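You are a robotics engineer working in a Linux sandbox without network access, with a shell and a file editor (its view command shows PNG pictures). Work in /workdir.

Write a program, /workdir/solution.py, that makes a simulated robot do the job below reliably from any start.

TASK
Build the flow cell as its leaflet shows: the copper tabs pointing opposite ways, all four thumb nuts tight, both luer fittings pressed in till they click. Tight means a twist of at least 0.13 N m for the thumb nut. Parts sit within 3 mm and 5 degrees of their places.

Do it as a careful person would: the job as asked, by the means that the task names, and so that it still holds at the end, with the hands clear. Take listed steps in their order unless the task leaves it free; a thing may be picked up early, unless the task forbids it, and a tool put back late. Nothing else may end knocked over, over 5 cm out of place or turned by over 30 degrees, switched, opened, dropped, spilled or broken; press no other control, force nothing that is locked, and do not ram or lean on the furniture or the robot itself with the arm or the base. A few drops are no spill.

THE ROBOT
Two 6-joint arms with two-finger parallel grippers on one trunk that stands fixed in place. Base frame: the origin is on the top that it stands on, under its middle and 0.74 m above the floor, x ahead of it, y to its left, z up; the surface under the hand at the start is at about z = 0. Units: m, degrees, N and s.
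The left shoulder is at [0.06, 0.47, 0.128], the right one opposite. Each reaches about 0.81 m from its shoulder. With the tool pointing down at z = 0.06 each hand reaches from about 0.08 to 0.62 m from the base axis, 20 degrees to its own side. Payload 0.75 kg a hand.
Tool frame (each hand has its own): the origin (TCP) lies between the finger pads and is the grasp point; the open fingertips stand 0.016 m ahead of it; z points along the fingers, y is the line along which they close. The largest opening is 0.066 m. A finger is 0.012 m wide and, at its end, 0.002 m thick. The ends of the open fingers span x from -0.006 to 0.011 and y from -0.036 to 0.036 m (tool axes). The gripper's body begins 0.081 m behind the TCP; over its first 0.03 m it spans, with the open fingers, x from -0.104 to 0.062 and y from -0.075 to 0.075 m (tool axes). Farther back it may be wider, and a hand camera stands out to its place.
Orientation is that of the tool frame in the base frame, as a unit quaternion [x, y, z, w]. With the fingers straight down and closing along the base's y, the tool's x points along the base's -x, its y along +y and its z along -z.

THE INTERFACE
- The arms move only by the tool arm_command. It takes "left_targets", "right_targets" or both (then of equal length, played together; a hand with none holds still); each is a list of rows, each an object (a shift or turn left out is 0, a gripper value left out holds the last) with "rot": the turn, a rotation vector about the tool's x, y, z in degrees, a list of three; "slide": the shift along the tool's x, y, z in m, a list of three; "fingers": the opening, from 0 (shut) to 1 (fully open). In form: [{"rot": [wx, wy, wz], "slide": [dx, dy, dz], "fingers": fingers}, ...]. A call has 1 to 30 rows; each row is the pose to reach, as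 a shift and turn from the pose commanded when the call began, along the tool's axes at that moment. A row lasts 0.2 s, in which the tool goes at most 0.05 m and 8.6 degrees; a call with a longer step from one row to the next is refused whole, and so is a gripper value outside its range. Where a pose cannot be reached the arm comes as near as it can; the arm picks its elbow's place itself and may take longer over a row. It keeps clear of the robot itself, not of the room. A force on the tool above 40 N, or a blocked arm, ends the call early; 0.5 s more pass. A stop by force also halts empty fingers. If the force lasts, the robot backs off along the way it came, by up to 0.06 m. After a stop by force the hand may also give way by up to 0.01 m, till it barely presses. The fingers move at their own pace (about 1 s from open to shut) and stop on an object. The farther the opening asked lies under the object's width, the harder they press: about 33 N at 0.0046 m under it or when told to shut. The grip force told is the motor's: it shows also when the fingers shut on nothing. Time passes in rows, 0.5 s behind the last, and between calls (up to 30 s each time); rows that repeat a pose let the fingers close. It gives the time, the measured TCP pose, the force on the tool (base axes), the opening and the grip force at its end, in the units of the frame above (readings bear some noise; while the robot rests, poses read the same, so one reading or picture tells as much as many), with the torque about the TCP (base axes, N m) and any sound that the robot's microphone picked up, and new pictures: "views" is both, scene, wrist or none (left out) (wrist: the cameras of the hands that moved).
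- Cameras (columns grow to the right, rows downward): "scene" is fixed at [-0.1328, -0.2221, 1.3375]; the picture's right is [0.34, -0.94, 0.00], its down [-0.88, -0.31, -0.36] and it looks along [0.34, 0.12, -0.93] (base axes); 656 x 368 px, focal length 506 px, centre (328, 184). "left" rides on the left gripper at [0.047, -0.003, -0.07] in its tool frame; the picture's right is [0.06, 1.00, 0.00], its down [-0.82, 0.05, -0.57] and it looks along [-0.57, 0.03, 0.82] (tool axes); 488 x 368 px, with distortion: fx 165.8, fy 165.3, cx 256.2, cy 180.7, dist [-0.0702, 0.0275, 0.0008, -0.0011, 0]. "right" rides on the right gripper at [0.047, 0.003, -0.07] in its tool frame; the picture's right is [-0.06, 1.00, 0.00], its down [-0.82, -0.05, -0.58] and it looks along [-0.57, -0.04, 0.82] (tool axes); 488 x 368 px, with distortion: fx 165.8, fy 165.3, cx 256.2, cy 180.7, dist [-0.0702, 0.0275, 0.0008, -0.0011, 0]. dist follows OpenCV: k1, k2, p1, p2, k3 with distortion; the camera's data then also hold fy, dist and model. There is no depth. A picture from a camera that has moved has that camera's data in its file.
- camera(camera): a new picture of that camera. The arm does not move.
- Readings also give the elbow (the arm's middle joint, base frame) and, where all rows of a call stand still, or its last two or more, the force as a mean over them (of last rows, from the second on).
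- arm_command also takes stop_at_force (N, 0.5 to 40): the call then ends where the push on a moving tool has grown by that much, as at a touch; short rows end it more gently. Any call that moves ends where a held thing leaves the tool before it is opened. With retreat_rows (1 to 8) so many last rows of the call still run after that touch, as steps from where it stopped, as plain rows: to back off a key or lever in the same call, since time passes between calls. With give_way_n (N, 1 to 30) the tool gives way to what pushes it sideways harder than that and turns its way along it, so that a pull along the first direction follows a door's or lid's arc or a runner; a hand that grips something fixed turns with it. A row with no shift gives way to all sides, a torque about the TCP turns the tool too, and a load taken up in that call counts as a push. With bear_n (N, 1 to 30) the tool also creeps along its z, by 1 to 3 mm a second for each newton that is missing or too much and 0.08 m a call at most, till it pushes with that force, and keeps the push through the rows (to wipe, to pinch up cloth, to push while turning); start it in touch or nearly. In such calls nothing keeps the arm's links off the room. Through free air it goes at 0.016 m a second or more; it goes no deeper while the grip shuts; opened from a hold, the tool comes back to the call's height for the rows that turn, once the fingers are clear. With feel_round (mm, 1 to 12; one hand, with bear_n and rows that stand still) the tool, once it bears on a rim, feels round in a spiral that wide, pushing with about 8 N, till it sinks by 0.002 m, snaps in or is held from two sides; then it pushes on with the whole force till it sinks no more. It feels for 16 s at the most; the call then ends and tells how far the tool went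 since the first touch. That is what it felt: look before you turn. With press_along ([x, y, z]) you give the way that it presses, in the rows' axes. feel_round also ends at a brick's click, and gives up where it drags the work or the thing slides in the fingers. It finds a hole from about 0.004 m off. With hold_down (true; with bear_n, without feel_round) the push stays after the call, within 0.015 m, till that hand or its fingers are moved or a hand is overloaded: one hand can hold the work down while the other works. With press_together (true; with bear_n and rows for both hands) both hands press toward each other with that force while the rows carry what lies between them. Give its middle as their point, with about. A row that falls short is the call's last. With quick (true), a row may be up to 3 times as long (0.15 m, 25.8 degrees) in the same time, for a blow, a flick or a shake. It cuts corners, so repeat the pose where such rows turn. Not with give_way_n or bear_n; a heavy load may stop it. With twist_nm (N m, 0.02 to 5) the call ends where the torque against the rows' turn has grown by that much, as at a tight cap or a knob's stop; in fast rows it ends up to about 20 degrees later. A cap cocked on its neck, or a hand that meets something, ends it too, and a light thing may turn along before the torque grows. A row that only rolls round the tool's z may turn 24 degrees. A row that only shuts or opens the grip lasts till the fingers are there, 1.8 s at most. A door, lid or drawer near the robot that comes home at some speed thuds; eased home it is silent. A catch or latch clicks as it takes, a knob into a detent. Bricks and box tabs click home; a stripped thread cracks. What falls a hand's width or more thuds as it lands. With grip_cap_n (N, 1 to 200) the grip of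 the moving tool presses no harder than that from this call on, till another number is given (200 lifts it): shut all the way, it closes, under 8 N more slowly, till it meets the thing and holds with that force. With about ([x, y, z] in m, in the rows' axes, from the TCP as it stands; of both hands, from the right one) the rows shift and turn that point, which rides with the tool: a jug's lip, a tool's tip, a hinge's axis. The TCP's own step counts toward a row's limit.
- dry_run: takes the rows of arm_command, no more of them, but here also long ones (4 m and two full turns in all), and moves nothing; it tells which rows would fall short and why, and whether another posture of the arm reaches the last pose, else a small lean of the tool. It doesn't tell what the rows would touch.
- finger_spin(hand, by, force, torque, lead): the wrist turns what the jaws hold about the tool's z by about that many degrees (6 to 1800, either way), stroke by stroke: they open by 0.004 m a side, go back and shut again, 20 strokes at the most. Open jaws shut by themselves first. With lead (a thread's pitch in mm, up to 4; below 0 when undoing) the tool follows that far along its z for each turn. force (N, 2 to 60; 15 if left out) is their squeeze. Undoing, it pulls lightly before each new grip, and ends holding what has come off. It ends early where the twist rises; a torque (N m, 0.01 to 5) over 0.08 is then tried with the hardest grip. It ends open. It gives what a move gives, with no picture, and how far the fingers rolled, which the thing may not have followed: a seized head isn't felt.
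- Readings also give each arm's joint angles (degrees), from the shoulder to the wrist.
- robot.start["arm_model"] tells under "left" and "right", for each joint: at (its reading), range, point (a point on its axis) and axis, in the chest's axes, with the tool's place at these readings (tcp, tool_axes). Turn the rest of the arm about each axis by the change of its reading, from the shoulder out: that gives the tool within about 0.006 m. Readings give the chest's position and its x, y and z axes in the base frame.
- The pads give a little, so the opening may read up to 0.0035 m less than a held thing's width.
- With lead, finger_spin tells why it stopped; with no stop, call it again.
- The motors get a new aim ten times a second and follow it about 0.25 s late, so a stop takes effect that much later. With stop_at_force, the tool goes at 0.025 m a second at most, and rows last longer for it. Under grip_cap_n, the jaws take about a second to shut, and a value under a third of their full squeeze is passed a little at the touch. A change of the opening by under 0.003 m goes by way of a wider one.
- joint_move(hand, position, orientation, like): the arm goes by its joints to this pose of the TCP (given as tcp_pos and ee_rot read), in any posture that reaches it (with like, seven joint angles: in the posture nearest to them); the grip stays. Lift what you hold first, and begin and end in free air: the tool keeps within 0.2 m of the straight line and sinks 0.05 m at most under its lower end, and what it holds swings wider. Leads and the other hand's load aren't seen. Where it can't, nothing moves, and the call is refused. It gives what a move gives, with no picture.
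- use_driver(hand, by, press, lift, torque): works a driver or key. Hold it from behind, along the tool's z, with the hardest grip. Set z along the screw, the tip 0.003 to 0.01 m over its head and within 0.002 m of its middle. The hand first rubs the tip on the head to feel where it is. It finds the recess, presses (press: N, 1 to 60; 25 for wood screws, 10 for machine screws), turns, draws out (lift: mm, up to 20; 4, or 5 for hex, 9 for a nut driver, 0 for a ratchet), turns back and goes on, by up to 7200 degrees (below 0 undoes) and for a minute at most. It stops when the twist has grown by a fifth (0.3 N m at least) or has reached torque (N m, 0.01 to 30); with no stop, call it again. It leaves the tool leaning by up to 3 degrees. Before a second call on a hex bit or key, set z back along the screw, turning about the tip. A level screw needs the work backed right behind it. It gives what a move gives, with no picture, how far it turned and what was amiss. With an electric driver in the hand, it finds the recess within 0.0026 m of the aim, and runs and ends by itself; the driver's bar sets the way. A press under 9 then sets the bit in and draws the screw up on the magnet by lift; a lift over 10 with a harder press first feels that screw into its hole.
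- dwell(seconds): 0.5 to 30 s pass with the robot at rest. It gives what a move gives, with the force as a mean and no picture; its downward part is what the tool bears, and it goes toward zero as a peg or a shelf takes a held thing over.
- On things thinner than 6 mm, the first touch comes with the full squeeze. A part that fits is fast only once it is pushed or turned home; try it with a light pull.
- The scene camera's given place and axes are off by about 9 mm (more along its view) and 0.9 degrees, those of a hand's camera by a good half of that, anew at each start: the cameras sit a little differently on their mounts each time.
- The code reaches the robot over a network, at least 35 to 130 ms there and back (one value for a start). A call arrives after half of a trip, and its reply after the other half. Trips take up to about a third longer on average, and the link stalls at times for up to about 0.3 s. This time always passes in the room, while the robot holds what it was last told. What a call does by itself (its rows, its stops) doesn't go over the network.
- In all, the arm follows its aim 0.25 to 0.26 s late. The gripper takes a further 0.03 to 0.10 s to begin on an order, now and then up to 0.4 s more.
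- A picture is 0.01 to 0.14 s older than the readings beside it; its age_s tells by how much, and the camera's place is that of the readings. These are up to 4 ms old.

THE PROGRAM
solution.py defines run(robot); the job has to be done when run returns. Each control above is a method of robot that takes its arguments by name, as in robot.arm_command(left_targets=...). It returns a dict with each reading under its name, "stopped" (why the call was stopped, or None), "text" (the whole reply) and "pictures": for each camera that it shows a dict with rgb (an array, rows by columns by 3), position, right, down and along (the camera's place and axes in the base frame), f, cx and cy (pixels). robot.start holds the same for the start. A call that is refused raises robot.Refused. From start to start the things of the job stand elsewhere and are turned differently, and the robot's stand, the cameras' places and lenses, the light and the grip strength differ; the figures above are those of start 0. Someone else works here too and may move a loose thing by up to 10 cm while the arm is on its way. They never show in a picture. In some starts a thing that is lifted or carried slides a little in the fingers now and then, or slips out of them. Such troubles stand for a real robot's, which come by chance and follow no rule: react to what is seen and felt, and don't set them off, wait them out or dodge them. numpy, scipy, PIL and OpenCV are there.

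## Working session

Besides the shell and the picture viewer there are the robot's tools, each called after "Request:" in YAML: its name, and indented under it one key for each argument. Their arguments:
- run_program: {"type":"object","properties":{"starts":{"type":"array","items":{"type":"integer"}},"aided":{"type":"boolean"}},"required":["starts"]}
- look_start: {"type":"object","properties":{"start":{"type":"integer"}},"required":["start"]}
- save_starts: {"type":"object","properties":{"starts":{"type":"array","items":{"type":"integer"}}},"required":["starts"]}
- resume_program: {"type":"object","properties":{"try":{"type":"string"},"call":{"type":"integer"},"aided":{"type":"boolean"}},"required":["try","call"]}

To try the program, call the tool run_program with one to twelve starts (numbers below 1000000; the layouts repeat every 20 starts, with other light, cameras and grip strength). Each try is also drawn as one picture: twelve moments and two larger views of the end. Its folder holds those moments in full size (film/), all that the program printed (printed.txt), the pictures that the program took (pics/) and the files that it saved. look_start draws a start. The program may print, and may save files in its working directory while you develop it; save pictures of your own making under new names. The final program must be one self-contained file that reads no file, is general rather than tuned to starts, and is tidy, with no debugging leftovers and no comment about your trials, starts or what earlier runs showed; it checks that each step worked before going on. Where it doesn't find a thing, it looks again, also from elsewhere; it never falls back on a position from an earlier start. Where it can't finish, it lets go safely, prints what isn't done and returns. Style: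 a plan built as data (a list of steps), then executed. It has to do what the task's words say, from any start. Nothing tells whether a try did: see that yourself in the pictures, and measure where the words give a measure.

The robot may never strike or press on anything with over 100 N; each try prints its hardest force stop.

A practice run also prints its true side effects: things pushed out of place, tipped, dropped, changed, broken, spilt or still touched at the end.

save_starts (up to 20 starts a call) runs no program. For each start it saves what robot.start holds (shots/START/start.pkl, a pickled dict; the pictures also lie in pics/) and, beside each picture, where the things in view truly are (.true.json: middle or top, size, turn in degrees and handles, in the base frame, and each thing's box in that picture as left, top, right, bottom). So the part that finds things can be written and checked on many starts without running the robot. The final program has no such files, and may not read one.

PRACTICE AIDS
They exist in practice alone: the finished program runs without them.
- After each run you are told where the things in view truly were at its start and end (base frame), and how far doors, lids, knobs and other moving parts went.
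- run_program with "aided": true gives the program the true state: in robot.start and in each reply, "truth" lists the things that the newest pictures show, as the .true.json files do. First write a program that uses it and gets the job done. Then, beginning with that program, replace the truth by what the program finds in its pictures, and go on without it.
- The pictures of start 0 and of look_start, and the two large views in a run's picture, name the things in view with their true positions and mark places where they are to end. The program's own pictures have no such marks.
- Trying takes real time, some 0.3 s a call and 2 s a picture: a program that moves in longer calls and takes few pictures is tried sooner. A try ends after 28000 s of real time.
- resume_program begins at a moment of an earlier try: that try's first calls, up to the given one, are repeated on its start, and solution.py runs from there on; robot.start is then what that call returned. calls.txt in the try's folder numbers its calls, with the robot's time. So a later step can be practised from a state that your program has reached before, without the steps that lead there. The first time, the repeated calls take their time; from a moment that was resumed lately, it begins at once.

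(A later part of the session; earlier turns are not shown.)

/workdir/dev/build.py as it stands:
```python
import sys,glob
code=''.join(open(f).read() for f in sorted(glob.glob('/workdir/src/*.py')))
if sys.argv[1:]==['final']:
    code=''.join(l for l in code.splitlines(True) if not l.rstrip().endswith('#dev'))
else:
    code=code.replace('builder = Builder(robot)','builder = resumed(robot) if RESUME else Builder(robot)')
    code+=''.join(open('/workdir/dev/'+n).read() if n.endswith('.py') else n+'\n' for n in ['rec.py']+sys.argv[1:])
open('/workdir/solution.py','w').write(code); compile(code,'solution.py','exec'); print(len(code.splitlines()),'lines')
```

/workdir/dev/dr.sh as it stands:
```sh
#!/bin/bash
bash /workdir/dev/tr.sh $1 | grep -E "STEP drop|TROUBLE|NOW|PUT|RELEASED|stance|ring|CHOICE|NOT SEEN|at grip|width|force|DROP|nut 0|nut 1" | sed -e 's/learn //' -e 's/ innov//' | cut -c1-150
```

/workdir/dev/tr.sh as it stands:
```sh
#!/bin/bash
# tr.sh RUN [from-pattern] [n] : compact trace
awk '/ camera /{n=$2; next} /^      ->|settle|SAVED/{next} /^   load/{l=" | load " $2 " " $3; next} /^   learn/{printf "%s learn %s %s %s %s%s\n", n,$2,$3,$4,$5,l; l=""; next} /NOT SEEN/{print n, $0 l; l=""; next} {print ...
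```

Request:
run_program:
  starts: [101,104,105,106,107,108]
  aided: true

```text
start 101: the program ran to its end; ended at 408 s after 208 calls; force stops 0; side effects: none; picture: runs/029_start101/film.png
truly, at the start (base frame, m): cell base middle [0.239, -0.125, 0.041], turned -89.0 degrees; copper collector middle [0.234, 0.219, 0.016], turned 70.0 degrees; graphite electrode middle [0.26, -0.275, 0.018], turned -90.0 degrees; gasket middle [0.273, 0.062, 0.016], turned -110.0 degrees; flow frame middle [0.188, 0.092, 0.019], turned -110.0 degrees; membrane plate middle [0.26, -0.4, 0.016], turned -90.0 degrees; flow frame middle [0.35, -0.275, 0.019], turned -90.0 degrees; gasket middle [0.4, 0.149, 0.016], turned -110.0 degrees; graphite electrode middle [0.357, 0.031, 0.018], turned -110.0 degrees; copper collector middle [0.35, -0.41, 0.016], turned -90.0 degrees; end plate middle [0.315, 0.18, 0.02], turned -110.0 degrees; carbon felt block middle [0.44, -0.275, 0.019], turned -90.0 degrees; thumb nut middle [0.395, -0.177, 0.008], turned 164.0 degrees; thumb nut middle [0.465, -0.164, 0.008], turned 155.0 degrees; thumb nut middle [0.319, -0.175, 0.008], turned 44.0 degrees; thumb nut middle [0.365, -0.112, 0.008], turned 125.0 degrees
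truly, at the end (base frame, m): cell base middle [0.239, -0.125, 0.041], turned -89.0 degrees; copper collector middle [0.234, 0.219, 0.016], turned 70.0 degrees; graphite electrode middle [0.26, -0.275, 0.018], turned -90.0 degrees; gasket middle [0.273, 0.062, 0.016], turned -110.0 degrees; flow frame middle [0.188, 0.092, 0.019], turned -110.0 degrees; membrane plate middle [0.26, -0.4, 0.016], turned -90.0 degrees; flow frame middle [0.35, -0.275, 0.019], turned -90.0 degrees; gasket middle [0.4, 0.149, 0.016], turned -110.0 degrees; graphite electrode middle [0.357, 0.031, 0.018], turned -110.0 degrees; copper collector middle [0.35, -0.41, 0.016], turned -90.0 degrees; end plate middle [0.315, 0.18, 0.02], turned -110.0 degrees; carbon felt block middle [0.44, -0.275, 0.019], turned -90.0 degrees; thumb nut middle [0.399, -0.179, 0.008], turned -134.0 degrees; thumb nut middle [0.466, -0.165, 0.008], turned 155.0 degrees; thumb nut middle [0.319, -0.175, 0.008], turned 44.0 degrees; thumb nut middle [0.365, -0.112, 0.008], turned 125.0 degrees
The flow cell is built.

start 104: the program ran to its end; ended at 451 s after 215 calls; force stops 0; side effects: none; picture: runs/029_start104/film.png
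truly, at the start (base frame, m): cell base middle [0.302, -0.077, 0.041], turned -86.0 degrees; copper collector middle [0.218, 0.247, 0.016], turned 92.0 degrees; graphite electrode middle [0.274, -0.244, 0.018], turned -88.0 degrees; gasket middle [0.312, 0.115, 0.016], turned -88.0 degrees; flow frame middle [0.222, 0.112, 0.019], turned -88.0 degrees; membrane plate middle [0.278, -0.369, 0.016], turned -88.0 degrees; flow frame middle [0.364, -0.241, 0.019], turned -88.0 degrees; gasket middle [0.398, 0.242, 0.016], turned -88.0 degrees; graphite electrode middle [0.402, 0.117, 0.018], turned -88.0 degrees; copper collector middle [0.368, -0.376, 0.016], turned -88.0 degrees; end plate middle [0.308, 0.239, 0.02], turned -88.0 degrees; carbon felt block middle [0.454, -0.238, 0.019], turned -88.0 degrees; thumb nut middle [0.406, -0.066, 0.008], turned 94.0 degrees; thumb nut middle [0.207, -0.04, 0.008], turned -141.0 degrees; thumb nut middle [0.414, -0.016, 0.008], turned -180.0 degrees; thumb nut middle [0.189, -0.184, 0.008], turned 106.0 degrees
truly, at the end (base frame, m): cell base middle [0.302, -0.077, 0.041], turned -86.0 degrees; copper collector middle [0.218, 0.247, 0.016], turned 92.0 degrees; graphite electrode middle [0.271, -0.246, 0.018], turned -90.0 degrees; gasket middle [0.312, 0.115, 0.016], turned -88.0 degrees; flow frame middle [0.222, 0.112, 0.019], turned -88.0 degrees; membrane plate middle [0.278, -0.369, 0.016], turned -88.0 degrees; flow frame middle [0.364, -0.241, 0.019], turned -88.0 degrees; gasket middle [0.398, 0.242, 0.016], turned -88.0 degrees; graphite electrode middle [0.402, 0.117, 0.018], turned -88.0 degrees; copper collector middle [0.368, -0.376, 0.016], turned -88.0 degrees; end plate middle [0.308, 0.239,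 0.02], turned -88.0 degrees; carbon felt block middle [0.454, -0.238, 0.019], turned -88.0 degrees; thumb nut middle [0.406, -0.066, 0.008], turned 94.0 degrees; thumb nut middle [0.207, -0.04, 0.008], turned -141.0 degrees; thumb nut middle [0.414, -0.016, 0.008], turned -180.0 degrees; thumb nut middle [0.191, -0.185, 0.008], turned 46.0 degrees
The flow cell is built.

start 105: the program ran to its end; ended at 416 s after 205 calls; force stops 0; side effects: none; picture: runs/029_start105/film.png
truly, at the start (base frame, m): cell base middle [0.279, -0.025, 0.041], turned -17.0 degrees; copper collector middle [0.12, 0.242, 0.016], turned 117.0 degrees; graphite electrode middle [0.159, -0.212, 0.018], turned -92.0 degrees; gasket middle [0.261, 0.162, 0.016], turned -63.0 degrees; flow frame middle [0.181, 0.122, 0.019], turned -63.0 degrees; membrane plate middle [0.154, -0.337, 0.016], turned -92.0 degrees; flow frame middle [0.249, -0.216, 0.019], turned -92.0 degrees; gasket middle [0.285, 0.314, 0.016], turned -63.0 degrees; graphite electrode middle [0.342, 0.203, 0.018], turned -63.0 degrees; copper collector middle [0.244, -0.35, 0.016], turned -92.0 degrees; end plate middle [0.205, 0.274, 0.02], turned -63.0 degrees; carbon felt block middle [0.339, -0.219, 0.019], turned -92.0 degrees; thumb nut middle [0.142, -0.108, 0.008], turned -154.0 degrees; thumb nut middle [0.461, -0.032, 0.008], turned -124.0 degrees; thumb nut middle [0.419, -0.178, 0.008], turned 156.0 degrees; thumb nut middle [0.482, 0.248, 0.008], turned -40.0 degrees
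truly, at the end (base frame, m): cell base middle [0.279, -0.025, 0.041], turned -17.0 degrees; copper collector middle [0.12, 0.242, 0.016], turned 117.0 degrees; graphite electrode middle [0.159, -0.212, 0.018], turned -92.0 degrees; gasket middle [0.261, 0.162, 0.016], turned -63.0 degrees; flow frame middle [0.181, 0.122, 0.019], turned -63.0 degrees; membrane plate middle [0.154, -0.337, 0.016], turned -92.0 degrees; flow frame middle [0.249, -0.216, 0.019], turned -92.0 degrees; gasket middle [0.285, 0.314, 0.016], turned -63.0 degrees; graphite electrode middle [0.342, 0.203, 0.018], turned -63.0 degrees; copper collector middle [0.244, -0.35, 0.016], turned -92.0 degrees; end plate middle [0.205, 0.274, 0.02], turned -63.0 degrees; carbon felt block middle [0.339, -0.219, 0.019], turned -92.0 degrees; thumb nut middle [0.155, -0.121, 0.008], turned 165.0 degrees; thumb nut middle [0.461, -0.032, 0.008], turned -124.0 degrees; thumb nut middle [0.419, -0.178, 0.008], turned 156.0 degrees; thumb nut middle [0.482, 0.248, 0.008], turned -40.0 degrees
The flow cell is built.

start 106: the program ran to its end; ended at 494 s after 227 calls; force stops 0; side effects: none; picture: runs/029_start106/film.png
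truly, at the start (base frame, m): cell base middle [0.361, -0.033, 0.041], turned -66.0 degrees; copper collector middle [0.26, 0.25, 0.016], turned 90.0 degrees; graphite electrode middle [0.262, -0.228, 0.018], turned -84.0 degrees; gasket middle [0.35, 0.115, 0.016], turned -90.0 degrees; flow frame middle [0.26, 0.115, 0.019], turned -90.0 degrees; membrane plate middle [0.275, -0.352, 0.016], turned -84.0 degrees; flow frame middle [0.352, -0.218, 0.019], turned -84.0 degrees; gasket middle [0.44, 0.24, 0.016], turned -90.0 degrees; graphite electrode middle [0.44, 0.115, 0.018], turned -90.0 degrees; copper collector middle [0.366, -0.353, 0.016], turned -84.0 degrees; end plate middle [0.35, 0.24, 0.02], turned -90.0 degrees; carbon felt block middle [0.441, -0.209, 0.019], turned -84.0 degrees; thumb nut middle [0.569, 0.257, 0.008], turned 173.0 degrees; thumb nut middle [0.144, -0.028, 0.008], turned -142.0 degrees; thumb nut middle [0.231, -0.02, 0.008], turned 47.0 degrees; thumb nut middle [0.132, 0.04, 0.008], turned 98.0 degrees
truly, at the end (base frame, m): cell base middle [0.361, -0.033, 0.041], turned -66.0 degrees; copper collector middle [0.26, 0.25, 0.016], turned 90.0 degrees; graphite electrode middle [0.262, -0.228, 0.018], turned -84.0 degrees; gasket middle [0.35, 0.115, 0.016], turned -90.0 degrees; flow frame middle [0.26, 0.115, 0.019], turned -90.0 degrees; membrane plate middle [0.275, -0.352, 0.016], turned -84.0 degrees; flow frame middle [0.352, -0.218, 0.019], turned -84.0 degrees; gasket middle [0.44, 0.24, 0.016], turned -90.0 degrees; graphite electrode middle [0.44, 0.115, 0.018], turned -90.0 degrees; copper collector middle [0.366, -0.353, 0.016], turned -84.0 degrees; end plate middle [0.35, 0.24, 0.02], turned -90.0 degrees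; carbon felt block middle [0.441, -0.209, 0.019], turned -84.0 degrees; thumb nut middle [0.569, 0.257, 0.008], turned 173.0 degrees; thumb nut middle [0.06, -0.03, 0.01], turned -145.0 degrees; thumb nut middle [0.231, -0.02, 0.008], turned 47.0 degrees; thumb nut middle [0.132, 0.04, 0.008], turned 98.0 degrees
drop_test 2: the fingers didn't get hold of the leaning nut
drop_test 2: the fingers didn't get hold of the leaning nut
drop_test 2: the fingers didn't get hold of the leaning nut
drop_test 2: the fingers didn't get hold of the leaning nut
drop_test 2: the fingers didn't get hold of the leaning nut
drop_test 2: the fingers didn't get hold of the leaning nut
Not done: drop_test 2, drop_test 3

start 107: the program ran to its end; ended at 425 s after 203 calls; force stops 0; side effects: none; picture: runs/029_start107/film.png
truly, at the start (base frame, m): cell base middle [0.134, -0.111, 0.041], turned -73.0 degrees; copper collector middle [0.244, 0.178, 0.016], turned 94.0 degrees; graphite electrode middle [0.21, -0.319, 0.018], turned -73.0 degrees; gasket middle [0.342, 0.049, 0.016], turned -86.0 degrees; flow frame middle [0.252, 0.043, 0.019], turned -86.0 degrees; membrane plate middle [0.247, -0.439, 0.016], turned -73.0 degrees; flow frame middle [0.296, -0.293, 0.019], turned -73.0 degrees; gasket middle [0.424, 0.179, 0.016], turned -86.0 degrees; graphite electrode middle [0.432, 0.055, 0.018], turned -86.0 degrees; copper collector middle [0.336, -0.422, 0.016], turned -73.0 degrees; end plate middle [0.334, 0.174, 0.02], turned -86.0 degrees; carbon felt block middle [0.382, -0.266, 0.019], turned -73.0 degrees; thumb nut middle [0.402, -0.109, 0.008], turned 9.0 degrees; thumb nut middle [0.513, -0.419, 0.008], turned -60.0 degrees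; thumb nut middle [0.348, -0.17, 0.008], turned 140.0 degrees; thumb nut middle [0.377, -0.068, 0.008], turned -80.0 degrees
truly, at the end (base frame, m): cell base middle [0.134, -0.111, 0.041], turned -73.0 degrees; copper collector middle [0.244, 0.178, 0.016], turned 94.0 degrees; graphite electrode middle [0.21, -0.319, 0.018], turned -73.0 degrees; gasket middle [0.342, 0.049, 0.016], turned -86.0 degrees; flow frame middle [0.252, 0.043, 0.019], turned -86.0 degrees; membrane plate middle [0.247, -0.439, 0.016], turned -73.0 degrees; flow frame middle [0.294, -0.288, 0.019], turned -80.0 degrees; gasket middle [0.424, 0.179, 0.016], turned -86.0 degrees; graphite electrode middle [0.432, 0.055, 0.018], turned -86.0 degrees; copper collector middle [0.336, -0.422, 0.016], turned -73.0 degrees; end plate middle [0.334, 0.174, 0.02], turned -86.0 degrees; carbon felt block middle [0.382, -0.266, 0.019], turned -73.0 degrees; thumb nut middle [0.403, -0.107, 0.008], turned 9.0 degrees; thumb nut middle [0.513, -0.419, 0.008], turned -60.0 degrees; thumb nut middle [0.349, -0.174, 0.008], turned -179.0 degrees; thumb nut middle [0.377, -0.068, 0.008], turned -80.0 degrees
The flow cell is built.

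start 108: the program ran to its end; ended at 437 s after 282 calls; force stops 0; side effects: none; picture: runs/029_start108/film.png
truly, at the start (base frame, m): cell base middle [0.264, -0.028, 0.041], turned -80.0 degrees; copper collector middle [0.276, 0.272, 0.016], turned 95.0 degrees; graphite electrode middle [0.28, -0.172, 0.018], turned -92.0 degrees; gasket middle [0.378, 0.146, 0.016], turned -85.0 degrees; flow frame middle [0.288, 0.138, 0.019], turned -85.0 degrees; membrane plate middle [0.276, -0.297, 0.016], turned -92.0 degrees; flow frame middle [0.37, -0.175, 0.019], turned -92.0 degrees; gasket middle [0.456, 0.279, 0.016], turned -85.0 degrees; graphite electrode middle [0.468, 0.154, 0.018], turned -85.0 degrees; copper collector middle [0.366, -0.31, 0.016], turned -92.0 degrees; end plate middle [0.367, 0.271, 0.02], turned -85.0 degrees; carbon felt block middle [0.46, -0.178, 0.019], turned -92.0 degrees; thumb nut middle [0.459, -0.016, 0.008], turned -62.0 degrees; thumb nut middle [0.124, 0.134, 0.008], turned 129.0 degrees; thumb nut middle [0.36, -0.062, 0.008], turned 17.0 degrees; thumb nut middle [0.43, -0.076, 0.008], turned 130.0 degrees
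truly, at the end (base frame, m): cell base middle [0.264, -0.028, 0.041], turned -80.0 degrees; copper collector middle [0.276, 0.272, 0.016], turned 95.0 degrees; graphite electrode middle [0.28, -0.172, 0.018], turned -92.0 degrees; gasket middle [0.378, 0.146, 0.016], turned -85.0 degrees; flow frame middle [0.288, 0.138, 0.019], turned -85.0 degrees; membrane plate middle [0.276, -0.297, 0.016], turned -92.0 degrees; flow frame middle [0.37, -0.175, 0.019], turned -92.0 degrees; gasket middle [0.456, 0.279, 0.016], turned -85.0 degrees; graphite electrode middle [0.468, 0.154, 0.018], turned -85.0 degrees; copper collector middle [0.366, -0.31, 0.016], turned -92.0 degrees; end plate middle [0.367, 0.271, 0.02], turned -85.0 degrees; carbon felt block middle [0.46, -0.178, 0.019], turned -92.0 degrees; thumb nut middle [0.459, -0.016, 0.008], turned -62.0 degrees; thumb nut middle [0.36, -0.062, 0.008], turned 17.0 degrees; thumb nut middle [0.43, -0.076, 0.008], turned 130.0 degrees; luer fitting middle [0.207, -0.141, 0.015], turned -53.0 degrees
drop_test 2: no nut is to be seen
drop_test 2: no nut is to be seen
drop_test 2: no nut is to be seen
drop_test 2: no nut is to be seen
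drop_test 2: no nut is to be seen
drop_test 2: no nut is to be seen
Not done: drop_test 2, drop_test 3
```

```bash
cd /workdir; for s in 106 108; do echo == $s; bash dev/dr.sh 029_start$s | head -60; done
```

```text
== 106
STEP drop_test 0 attempt 0 call 14
 candidate nut 0.72 [161.5 -30.7 0. -0. 0. ]
 candidate nut 0.71 [249. -20.8 0. -0. 0. ]
 candidate nut 0.71 [148.3 37. 0. -0. 0. ]
 candidate nut 0.62 [583.9 263. 0. -0. 0. ]
CHOICE nut right 0.2 tilt 0 [161.5 -30.7 0. -0. 0. ] call 16
18 nut 0.98 1.0
 stance 20 nut [170. -1.5 17.4 0. 0. ] 0.05 0.04
 stance 22 nut [184. -17.8 19. -0. 0. ] 0.05 0.08
 stance 24 leaning nut [149.3 18.1 24.7 131.4 0. ] 0.19 0.03
27 nut 1.0 1.0
 stance 29 nut [ 97.8 -102.5 -0.9 0. 0. ] 1.03 0.42
 ring 29 0.018 0.136
CHOICE nut right 0.49 tilt 20 [ 97.8 -102.5 0. -0. 0. ] call 29
33 nut 0.98 1.0
 at grip [-1.2 -0.4 -0.1 0.1 -0. -0.1] 2.9
 width 0.0198 32.1
 NOW [([89, -104, 46], -146.0, 0)]
 RELEASED 24 [ 95.3 -103. 70.7 121. 155.7]
 NOW [([88, -101, 8], -144.0, 0)]
STEP drop_test 1 attempt 0 call 45
 candidate nut 0.71 [ 107. -105. 0. -0. 0.]
CHOICE nut right 0.16 tilt 0 [ 107. -105. 0. -0. 0.] call 47
49 nut 0.98 1.0
 stance 51 nut [ 95.8 -98.5 -0.4 0. 0. ] 1.03 0.42
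 ring 51 0.014 0.141
CHOICE nut right 0.49 tilt 20 [ 95.8 -98.5 0. -0. 0. ] call 51
54 nut 1.0 1.0
 at grip [-2.2 -0. -1.1 -0.1 0. 0.1] 2.1
 width 0.0197 32.9
 NOW [([87, -100, 48], -144.0, 0)]
 RELEASED 24 [ 93.9 -101.4 103.7 120.4 155.2]
 NOW [([60, -30, 10], -145.0, 48)]
STEP drop_test 2 attempt 0 call 65
 candidate nut 0.56 [ 75.7 -32.4 0. -0. 0. ]
CHOICE nut left 1.96 tilt 35 [ 75.7 -32.4 0. -0. 0. ] call 67
70 NOT SEEN nut 0.54 1.0
 stance 72 leaning nut [ 57.2 -34.6 3.3 -70.6 0.1] 0.8 0.3
CHOICE nut right 12.35 tilt 0 [ 57.2 -34.6 0. -70.6 0. ] call 72
76 NOT SEEN nut 0.6 1.0
 stance 78 leaning nut [ 67.7 -26.2 3.9 -72.9 0. ] 0.81 0.24
CHOICE nut right 12.35 tilt 0 [ 67.7 -26.2 0. -72.9 0. ] call 78
80 leaning nut 0.85 1.0
 at grip [ 0.6 -6.8 -33.3 1.3 -8.5 -2.7] 1.2
TROUBLE drop_test 2 the fingers didn't get hold of the leaning nut
STEP drop_test 2 attempt 1 call 89
CHOICE nut right 12.35 tilt 0 [ 67.8 -26.7 1.7 -72.9 0. ] call 89
91 NOT SEEN nut 0.69 1.0
 stance 93 leaning nut [ 67.4 -28.3 3.2 -72.8 0.1] 0.92 0.35
CHOICE nut right 12.35 tilt 0 [ 67.4 -28.3 0. -72.8 0. ] call 93
95 leaning nut 0.82 1.0
101 leaning nut 0.85 1.0
107 leaning nut 0.87 1.0
 at grip [ 1.5 -5.4 -34.8 1.2 -8.7 -2.7] -0.1
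TROUBLE drop_test 2 the fingers didn't get hold of the leaning nut
STEP drop_test 2 attempt 2 call 116
CHOICE nut right 12.35 tilt 0 [ 68.1 -26.3 0.7 -72.9 0. ] call 116
118 NOT SEEN nut 0.67 1.0
 stance 120 leaning nut [ 68.1 -28.5 3.1 -74.1 0.1] 0.93 0.36
CHOICE nut right 12.35 tilt 0 [ 68.1 -28.5 0. -74.1 0. ] call 120
== 108
STEP drop_test 0 attempt 0 call 14
 candidate nut 0.71 [447. -73.6 0. -0. 0. ]
 candidate nut 0.71 [140. 131. 0. -0. 0.]
 candidate nut 0.71 [376. -60.4 0. -0. 0. ]
 candidate nut 0.7 [475. -14.2 0. -0. 0. ]
CHOICE nut left 0.04 tilt 0 [140. 131. 0. -0. 0.] call 16
18 nut 0.99 1.0
 stance 20 nut [129.4 138.1 0.8 0. 0. ] 1.03 0.39
 ring 20 0.024 0.14
CHOICE nut left 0.05 tilt 0 [129.4 138.1 0. -0. 0. ] call 20
23 nut 1.0 1.0
 at grip [-1.1 -0. -0.3 -0.4 -0.1 -0.2] 2.2
 width 0.0197 26.6
 NOW [([125, 133, 47], 129.0, 1)]
 RELEASED 24 [128.7 137.5 142.6 -59.9 156.1]
 NOW [([163, 24, 8], -95.0, 180)]
STEP drop_test 1 attempt 0 call 33
 candidate nut 0.71 [179.6 23.8 0. -0. 0. ]
CHOICE nut right 0.35 tilt 10 [179.6 23.8 0. -0. 0. ] call 35
37 NOT SEEN nut 0.81 1.0
 stance 39 upturned nut [172.2 24.5 -0.4 -0. 0. ] 0.92 0.27
 ring 39 0.148 0.132
CHOICE nut left 9.9 tilt 15 [172.2 24.5 0. -0. 0. ] call 39
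42 NOT SEEN nut 0.82 1.0
 stance 44 upturned nut [169.9 29.8 1. 0. 0.1] 0.9 0.27
 ring 44 0.126 0.14
CHOICE nut left 9.38 tilt 38 [169.9 29.8 0. -0. 0. ] call 44
48 upturned nut 0.94 1.0
50 upturned nut 0.91 1.0
 at grip [-0.5 -1.3 -0.5 -0.1 -0.1 -0. ] 4.8
 width 0.0195 26.5
 PUT [133.5 136.2 10. -55.5 74. ] tool [118.5 144.3 20.2 149.4 143.7] tilt -36
 NOW [([113, 138, 11], -121.0, 90)]
CHOICE nut left 7.06 tilt 38 [133.5 136.2 10. -55.5 0. ] call 63
65 NOT SEEN nut 0.8 1.0
 stance 67 lying nut [120.3 138.1 -1.8 147.1 0. ] 0.92 0.2
CHOICE nut left 7.06 tilt 38 [120.3 138.1 0. 147.1 0. ] call 67
70 lying nut 0.96 1.0
 at grip [ 0.1 -0.6 0.2 -0.1 0.1 0.1] 2.3
 width 0.0195 27.2
 PUT [119.1 138.9 9.2 -0. 74. ] tool [139.1 138.2 19.6 -0.4 143.5] tilt -37
 NOW [([127, 138, 8], 164.0, 0)]
CHOICE nut left 5.71 tilt 0 [119.1 138.9 9.2 -0. 0. ] call 82
85 nut 0.99 1.0
 stance 87 nut [132. 138.3 -1.2 0. 0. ] 1.02 0.36
 ring 87 0.022 0.141
CHOICE nut left 0.51 tilt 20 [132. 138.3 0. -0. 0. ] call 87
90 nut 0.96 1.0
 at grip [-0.8 1. -1.2 0.2 0. -0.1] 2.8
 width 0.0195 26.7
 NOW [([129, 136, 49], 164.0, 0)]
 RELEASED 35 [ 135.5 138.7 145.7 -119.6 144.9]
 NOW [([11, -32, 8], 133.0, 180)]
STEP drop_test 2 attempt 0 call 100
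TROUBLE drop_test 2 no nut is to be seen
STEP drop_test 2 attempt 1 call 130
TROUBLE drop_test 2 no nut is to be seen
STEP drop_test 2 attempt 2 call 160
TROUBLE drop_test 2 no nut is to be seen
STEP drop_test 2 attempt 3 call 190
```

```bash
cd /workdir; for s in 101 104 105 107; do echo == $s; bash dev/dr.sh 029_start$s | grep -E "NOW|stance|ring|TROUB|NOT" | cut -c1-100 | head -34; done
```

```text
== 101
 stance 20 nut [ 394.8 -177.1 -2.4 0. 0. ] 1.04 0.45
 ring 20 0.02 0.139
 NOW [([397, -179, 45], 164.0, 0)]
 NOW [([523, -103, 8], 84.0, 180)]
 stance 38 upturned nut [ 522.7 -101.8 -0.1 0. 0. ] 0.9 0.27
 ring 38 0.18 0.128
 NOW [([395, -170, 11], 179.0, 90)]
54 NOT SEEN nut 0.66 1.0
 stance 56 lying nut [ 394.8 -172.9 -0.9 90.4 0.1] 0.98 0.25
 NOW [([397, -178, 8], 12.0, 0)]
 stance 75 nut [ 396.5 -178. -0.8 -0. 0. ] 1.01 0.41
 ring 75 0.012 0.133
 NOW [([397, -181, 45], 13.0, 0)]
 NOW [([420, -165, 11], -57.0, 90)]
92 NOT SEEN nut 0.83 1.0
 stance 94 lying nut [ 422.1 -163.4 0.3 -144.7 0. ] 0.82 0.08
 stance 96 lying nut [ 422.1 -162.9 -0.2 -144.9 0.1] 0.82 0.27
 NOW [([390, -175, 10], -1.0, 90)]
113 NOT SEEN nut 0.75 1.0
 stance 115 lying nut [ 367.7 -176.2 -0.1 87.8 0.1] 0.97 0.25
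 NOW [([398, -179, 8], -143.0, 0)]
 stance 134 nut [ 397.7 -178.7 -0.3 -0. 0. ] 1.02 0.41
 ring 134 0.015 0.133
 NOW [([397, -177, 46], -143.0, 1)]
 NOW [([519, -49, 8], -61.0, 180)]
151 NOT SEEN nut 0.7 1.0
 stance 153 upturned nut [518.5 -48.7 2.6 -0. 0.1] 0.87 0.15
 stance 155 upturned nut [518.6 -48.5 1.3 -0. 0. ] 0.9 0.56
 ring 155 0.213 0.123
 NOW [([393, -170, 11], 0.0, 90)]
171 NOT SEEN nut 0.74 1.0
 stance 173 lying nut [ 392.2 -172.9 -0.4 90.7 0.1] 0.96 0.26
 NOW [([398, -179, 8], -134.0, 0)]
 stance 192 nut [ 398.6 -178.4 0.2 0. 0. ] 1.02 0.39
== 104
 stance 20 nut [ 180.2 -176.2 -2.2 -0. 0. ] 1.04 0.41
 ring 20 0.01 0.129
 NOW [([406, -66, 8], 94.0, 0), ([414, -16, 8], -180.0, 0), ([190, -184, 48], 105.0, 0)]
 NOW [([406, -66, 8], 94.0, 0), ([414, -16, 8], -180.0, 0), ([144, -127, 8], -9.0, 180)]
 stance 38 upturned nut [ 133.7 -118.7 -1.2 0. 0. ] 0.85 0.18
 ring 38 0.292 0.128
 NOW [([406, -66, 8], 94.0, 0), ([414, -16, 8], -180.0, 0), ([193, -184, 11], -120.0, 90)]
55 NOT SEEN nut 0.74 1.0
 stance 57 lying nut [ 183.4 -174.1 1. -30.2 0. ] 0.88 0.16
 NOW [([406, -66, 8], 94.0, 0), ([414, -16, 8], -180.0, 0), ([190, -184, 8], -74.0, 0)]
 stance 76 nut [ 182.7 -174.7 0. 0. 0. ] 1.04 0.45
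 ring 76 0.026 0.123
 NOW [([406, -66, 8], 94.0, 0), ([414, -16, 8], -180.0, 0), ([192, -182, 48], -75.0, 0)]
 NOW [([406, -66, 8], 94.0, 0), ([414, -16, 8], -180.0, 0), ([98, -66, 8], 149.0, 180)]
 stance 97 upturned nut [104.2 -71.6 0.4 -0.1 0. ] 0.96 0.28
 ring 97 0.178 0.113
 stance 103 upturned nut [ 85.5 -58.8 0.6 -0. 0. ] 0.93 0.22
 ring 103 0.621 0.122
 NOW [([406, -66, 8], 94.0, 0), ([414, -16, 8], -180.0, 0), ([196, -179, 10], -121.0, 90)]
120 NOT SEEN nut 0.76 1.0
 stance 122 lying nut [ 186.2 -168. 1.6 -30.5 0. ] 0.94 0.23
 NOW [([406, -66, 8], 94.0, 0), ([414, -16, 8], -180.0, 0), ([190, -183, 8], 165.0, 0)]
 stance 141 nut [ 182. -173.8 0.7 -0. 0. ] 1.03 0.47
 ring 141 0.023 0.122
 NOW [([406, -66, 8], 94.0, 0), ([414, -16, 8], -180.0, 0), ([191, -183, 47], 165.0, 0)]
 NOW [([406, -66, 8], 94.0, 0), ([414, -16, 8], -180.0, 0), ([217, -219, 8], -110.0, 180)]
 stance 161 upturned nut [ 210. -206.8 -0.4 -0. 0. ] 0.92 0.3
 ring 161 0.639 0.127
 NOW [([406, -66, 8], 94.0, 0), ([414, -16, 8], -180.0, 0), ([192, -188, 11], 59.0, 90)]
177 NOT SEEN nut 0.68 1.0
 stance 179 lying nut [ 181.6 -177.4 1.7 -31.4 0. ] 0.98 0.37
 NOW [([406, -66, 8], 94.0, 0), ([414, -16, 8], -180.0, 0), ([191, -185, 8], 47.0, 0)]
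 stance 196 nut [ 182.9 -175.1 0.6 -0. 0. ] 1.04 0.48
 ring 196 0.029 0.122
== 105
 stance 20 nut [ 143. -114.4 0.3 -0. 0. ] 1.0 0.37
 ring 20 0.011 0.145
 NOW [([142, -109, 47], -155.0, 0)]
 NOW [([89, -131, 10], 41.0, 48)]
38 NOT SEEN nut 0.77 1.0
 stance 40 leaning nut [ 89.1 -135.9 -1.8 -32.4 0. ] 0.94 0.25
 NOW [([139, -106, 10], -163.0, 49)]
 stance 60 leaning nut [ 140.2 -112. -0.4 119.2 0.1] 0.94 0.18
 NOW [([143, -110, 8], 14.0, 0)]
 stance 80 nut [ 143.7 -116.3 -0.6 0.1 0.1] 1.0 0.34
 ring 80 0.011 0.141
 NOW [([141, -109, 48], 15.0, 0)]
 NOW [([174, -111, 11], 0.0, 90)]
 stance 98 lying nut [ 175.4 -119.8 -0.4 89.5 0. ] 0.93 0.19
 NOW [([144, -104, 11], 31.0, 90)]
113 NOT SEEN nut 0.68 1.0
 stance 115 lying nut [ 145.2 -111.2 -0.8 121.6 0. ] 0.97 0.21
 NOW [([148, -115, 8], -120.0, 0)]
 stance 134 nut [ 149.2 -123. -0. 0. 0.1] 1.01 0.37
 ring 134 0.008 0.141
 NOW [([146, -115, 47], -120.0, 1)]
 NOW [([266, -140, 11], -42.0, 90)]
150 NOT SEEN nut 0.75 1.0
 stance 152 lying nut [ 264.1 -149.9 -1.2 47.2 0. ] 0.94 0.19
 NOW [([143, -105, 10], 30.0, 90)]
166 NOT SEEN nut 0.7 1.0
 stance 168 lying nut [ 145.4 -114. -0.9 119.5 0. ] 0.95 0.2
 NOW [([154, -121, 8], 164.0, 0)]
 stance 187 nut [ 156.7 -126.9 -1.2 0. 0. ] 1.04 0.41
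 ring 187 0.021 0.139
 NOW [([154, -120, 48], 164.0, 0)]
 NOW [([155, -121, 8], 165.0, 0)]
== 107
 stance 25 nut [ 353.4 -182.6 -3. -0. 0. ] 1.05 0.39
 ring 25 0.022 0.145
 NOW [([513, -419, 8], -60.0, 0), ([348, -170, 47], 140.0, 0), ([377, -68, 8], -80.0, 0)]
 NOW [([513, -419, 8], -60.0, 0), ([421, -164, 8], -73.0, 180), ([377, -68, 8], -80.0, 0)]
42 NOT SEEN nut 0.84 1.0
 stance 44 upturned nut [ 426. -177.8 -1.1 -0. 0. ] 0.97 0.28
 ring 44 0.16 0.143
 NOW [([513, -419, 8], -60.0, 0), ([348, -165, 11], 2.0, 90), ([377, -68, 8], -80.0, 0)]
61 NOT SEEN nut 0.78 1.0
 stance 63 lying nut [ 353. -179.5 -0.3 89.4 0. ] 0.97 0.24
 NOW [([513, -419, 8], -60.0, 0), ([350, -174, 8], 165.0, 0), ([377, -68, 8], -80.0, 0)]
 stance 82 nut [ 355.9 -184.9 -0.3 0. 0. ] 1.03 0.43
 ring 82 0.008 0.138
 NOW [([513, -419, 8], -60.0, 0), ([349, -172, 45], 165.0, 1), ([377, -68, 8], -80.0, 0)]
 NOW [([513, -419, 8], -60.0, 0), ([315, -221, 10], 31.0, 90), ([377, -68, 8], -80.0, 0)]
100 NOT SEEN nut 0.78 1.0
 stance 102 lying nut [ 320.6 -234.2 1.1 120.5 0. ] 0.98 0.29
 NOW [([513, -419, 8], -60.0, 0), ([350, -174, 8], -135.0, 0), ([377, -68, 8], -80.0, 0)]
 stance 123 nut [ 356.2 -184.7 0.1 -0. 0. ] 1.03 0.41
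 ring 123 0.008 0.138
 NOW [([513, -419, 8], -60.0, 0), ([347, -175, 46], -134.0, 1), ([377, -68, 8], -80.0, 0)]
 NOW [([513, -419, 8], -60.0, 0), ([392, -157, 8], 1.0, 180), ([377, -68, 8], -80.0, 0)]
141 NOT SEEN nut 0.84 1.0
 stance 143 upturned nut [ 398.8 -169.2 1. -0. 0. ] 0.94 0.22
 ring 143 0.182 0.142
 NOW [([513, -419, 8], -60.0, 0), ([345, -170, 11], 31.0, 90), ([377, -68, 8], -80.0, 0)]
161 NOT SEEN nut 0.77 1.0
 stance 163 lying nut [ 352.8 -183.5 0.6 120. 0. ] 1.0 0.3
 NOW [([513, -419, 8], -60.0, 0), ([350, -174, 8], -178.0, 0), ([377, -68, 8], -80.0, 0)]
 stance 186 nut [ 356.7 -184. 0.2 0. 0. ] 1.02 0.45
 ring 186 0.008 0.136
 NOW [([513, -419, 8], -60.0, 0), ([347, -176, 46], -178.0, 1), ([377, -68, 8], -80.0, 0)]
 NOW [([513, -419, 8], -60.0, 0), ([349, -174, 8], -179.0, 0), ([377, -68, 8], -80.0, 0)]
```

```bash
cd /workdir; python3 dev/build.py
```

```text
2056 lines
```

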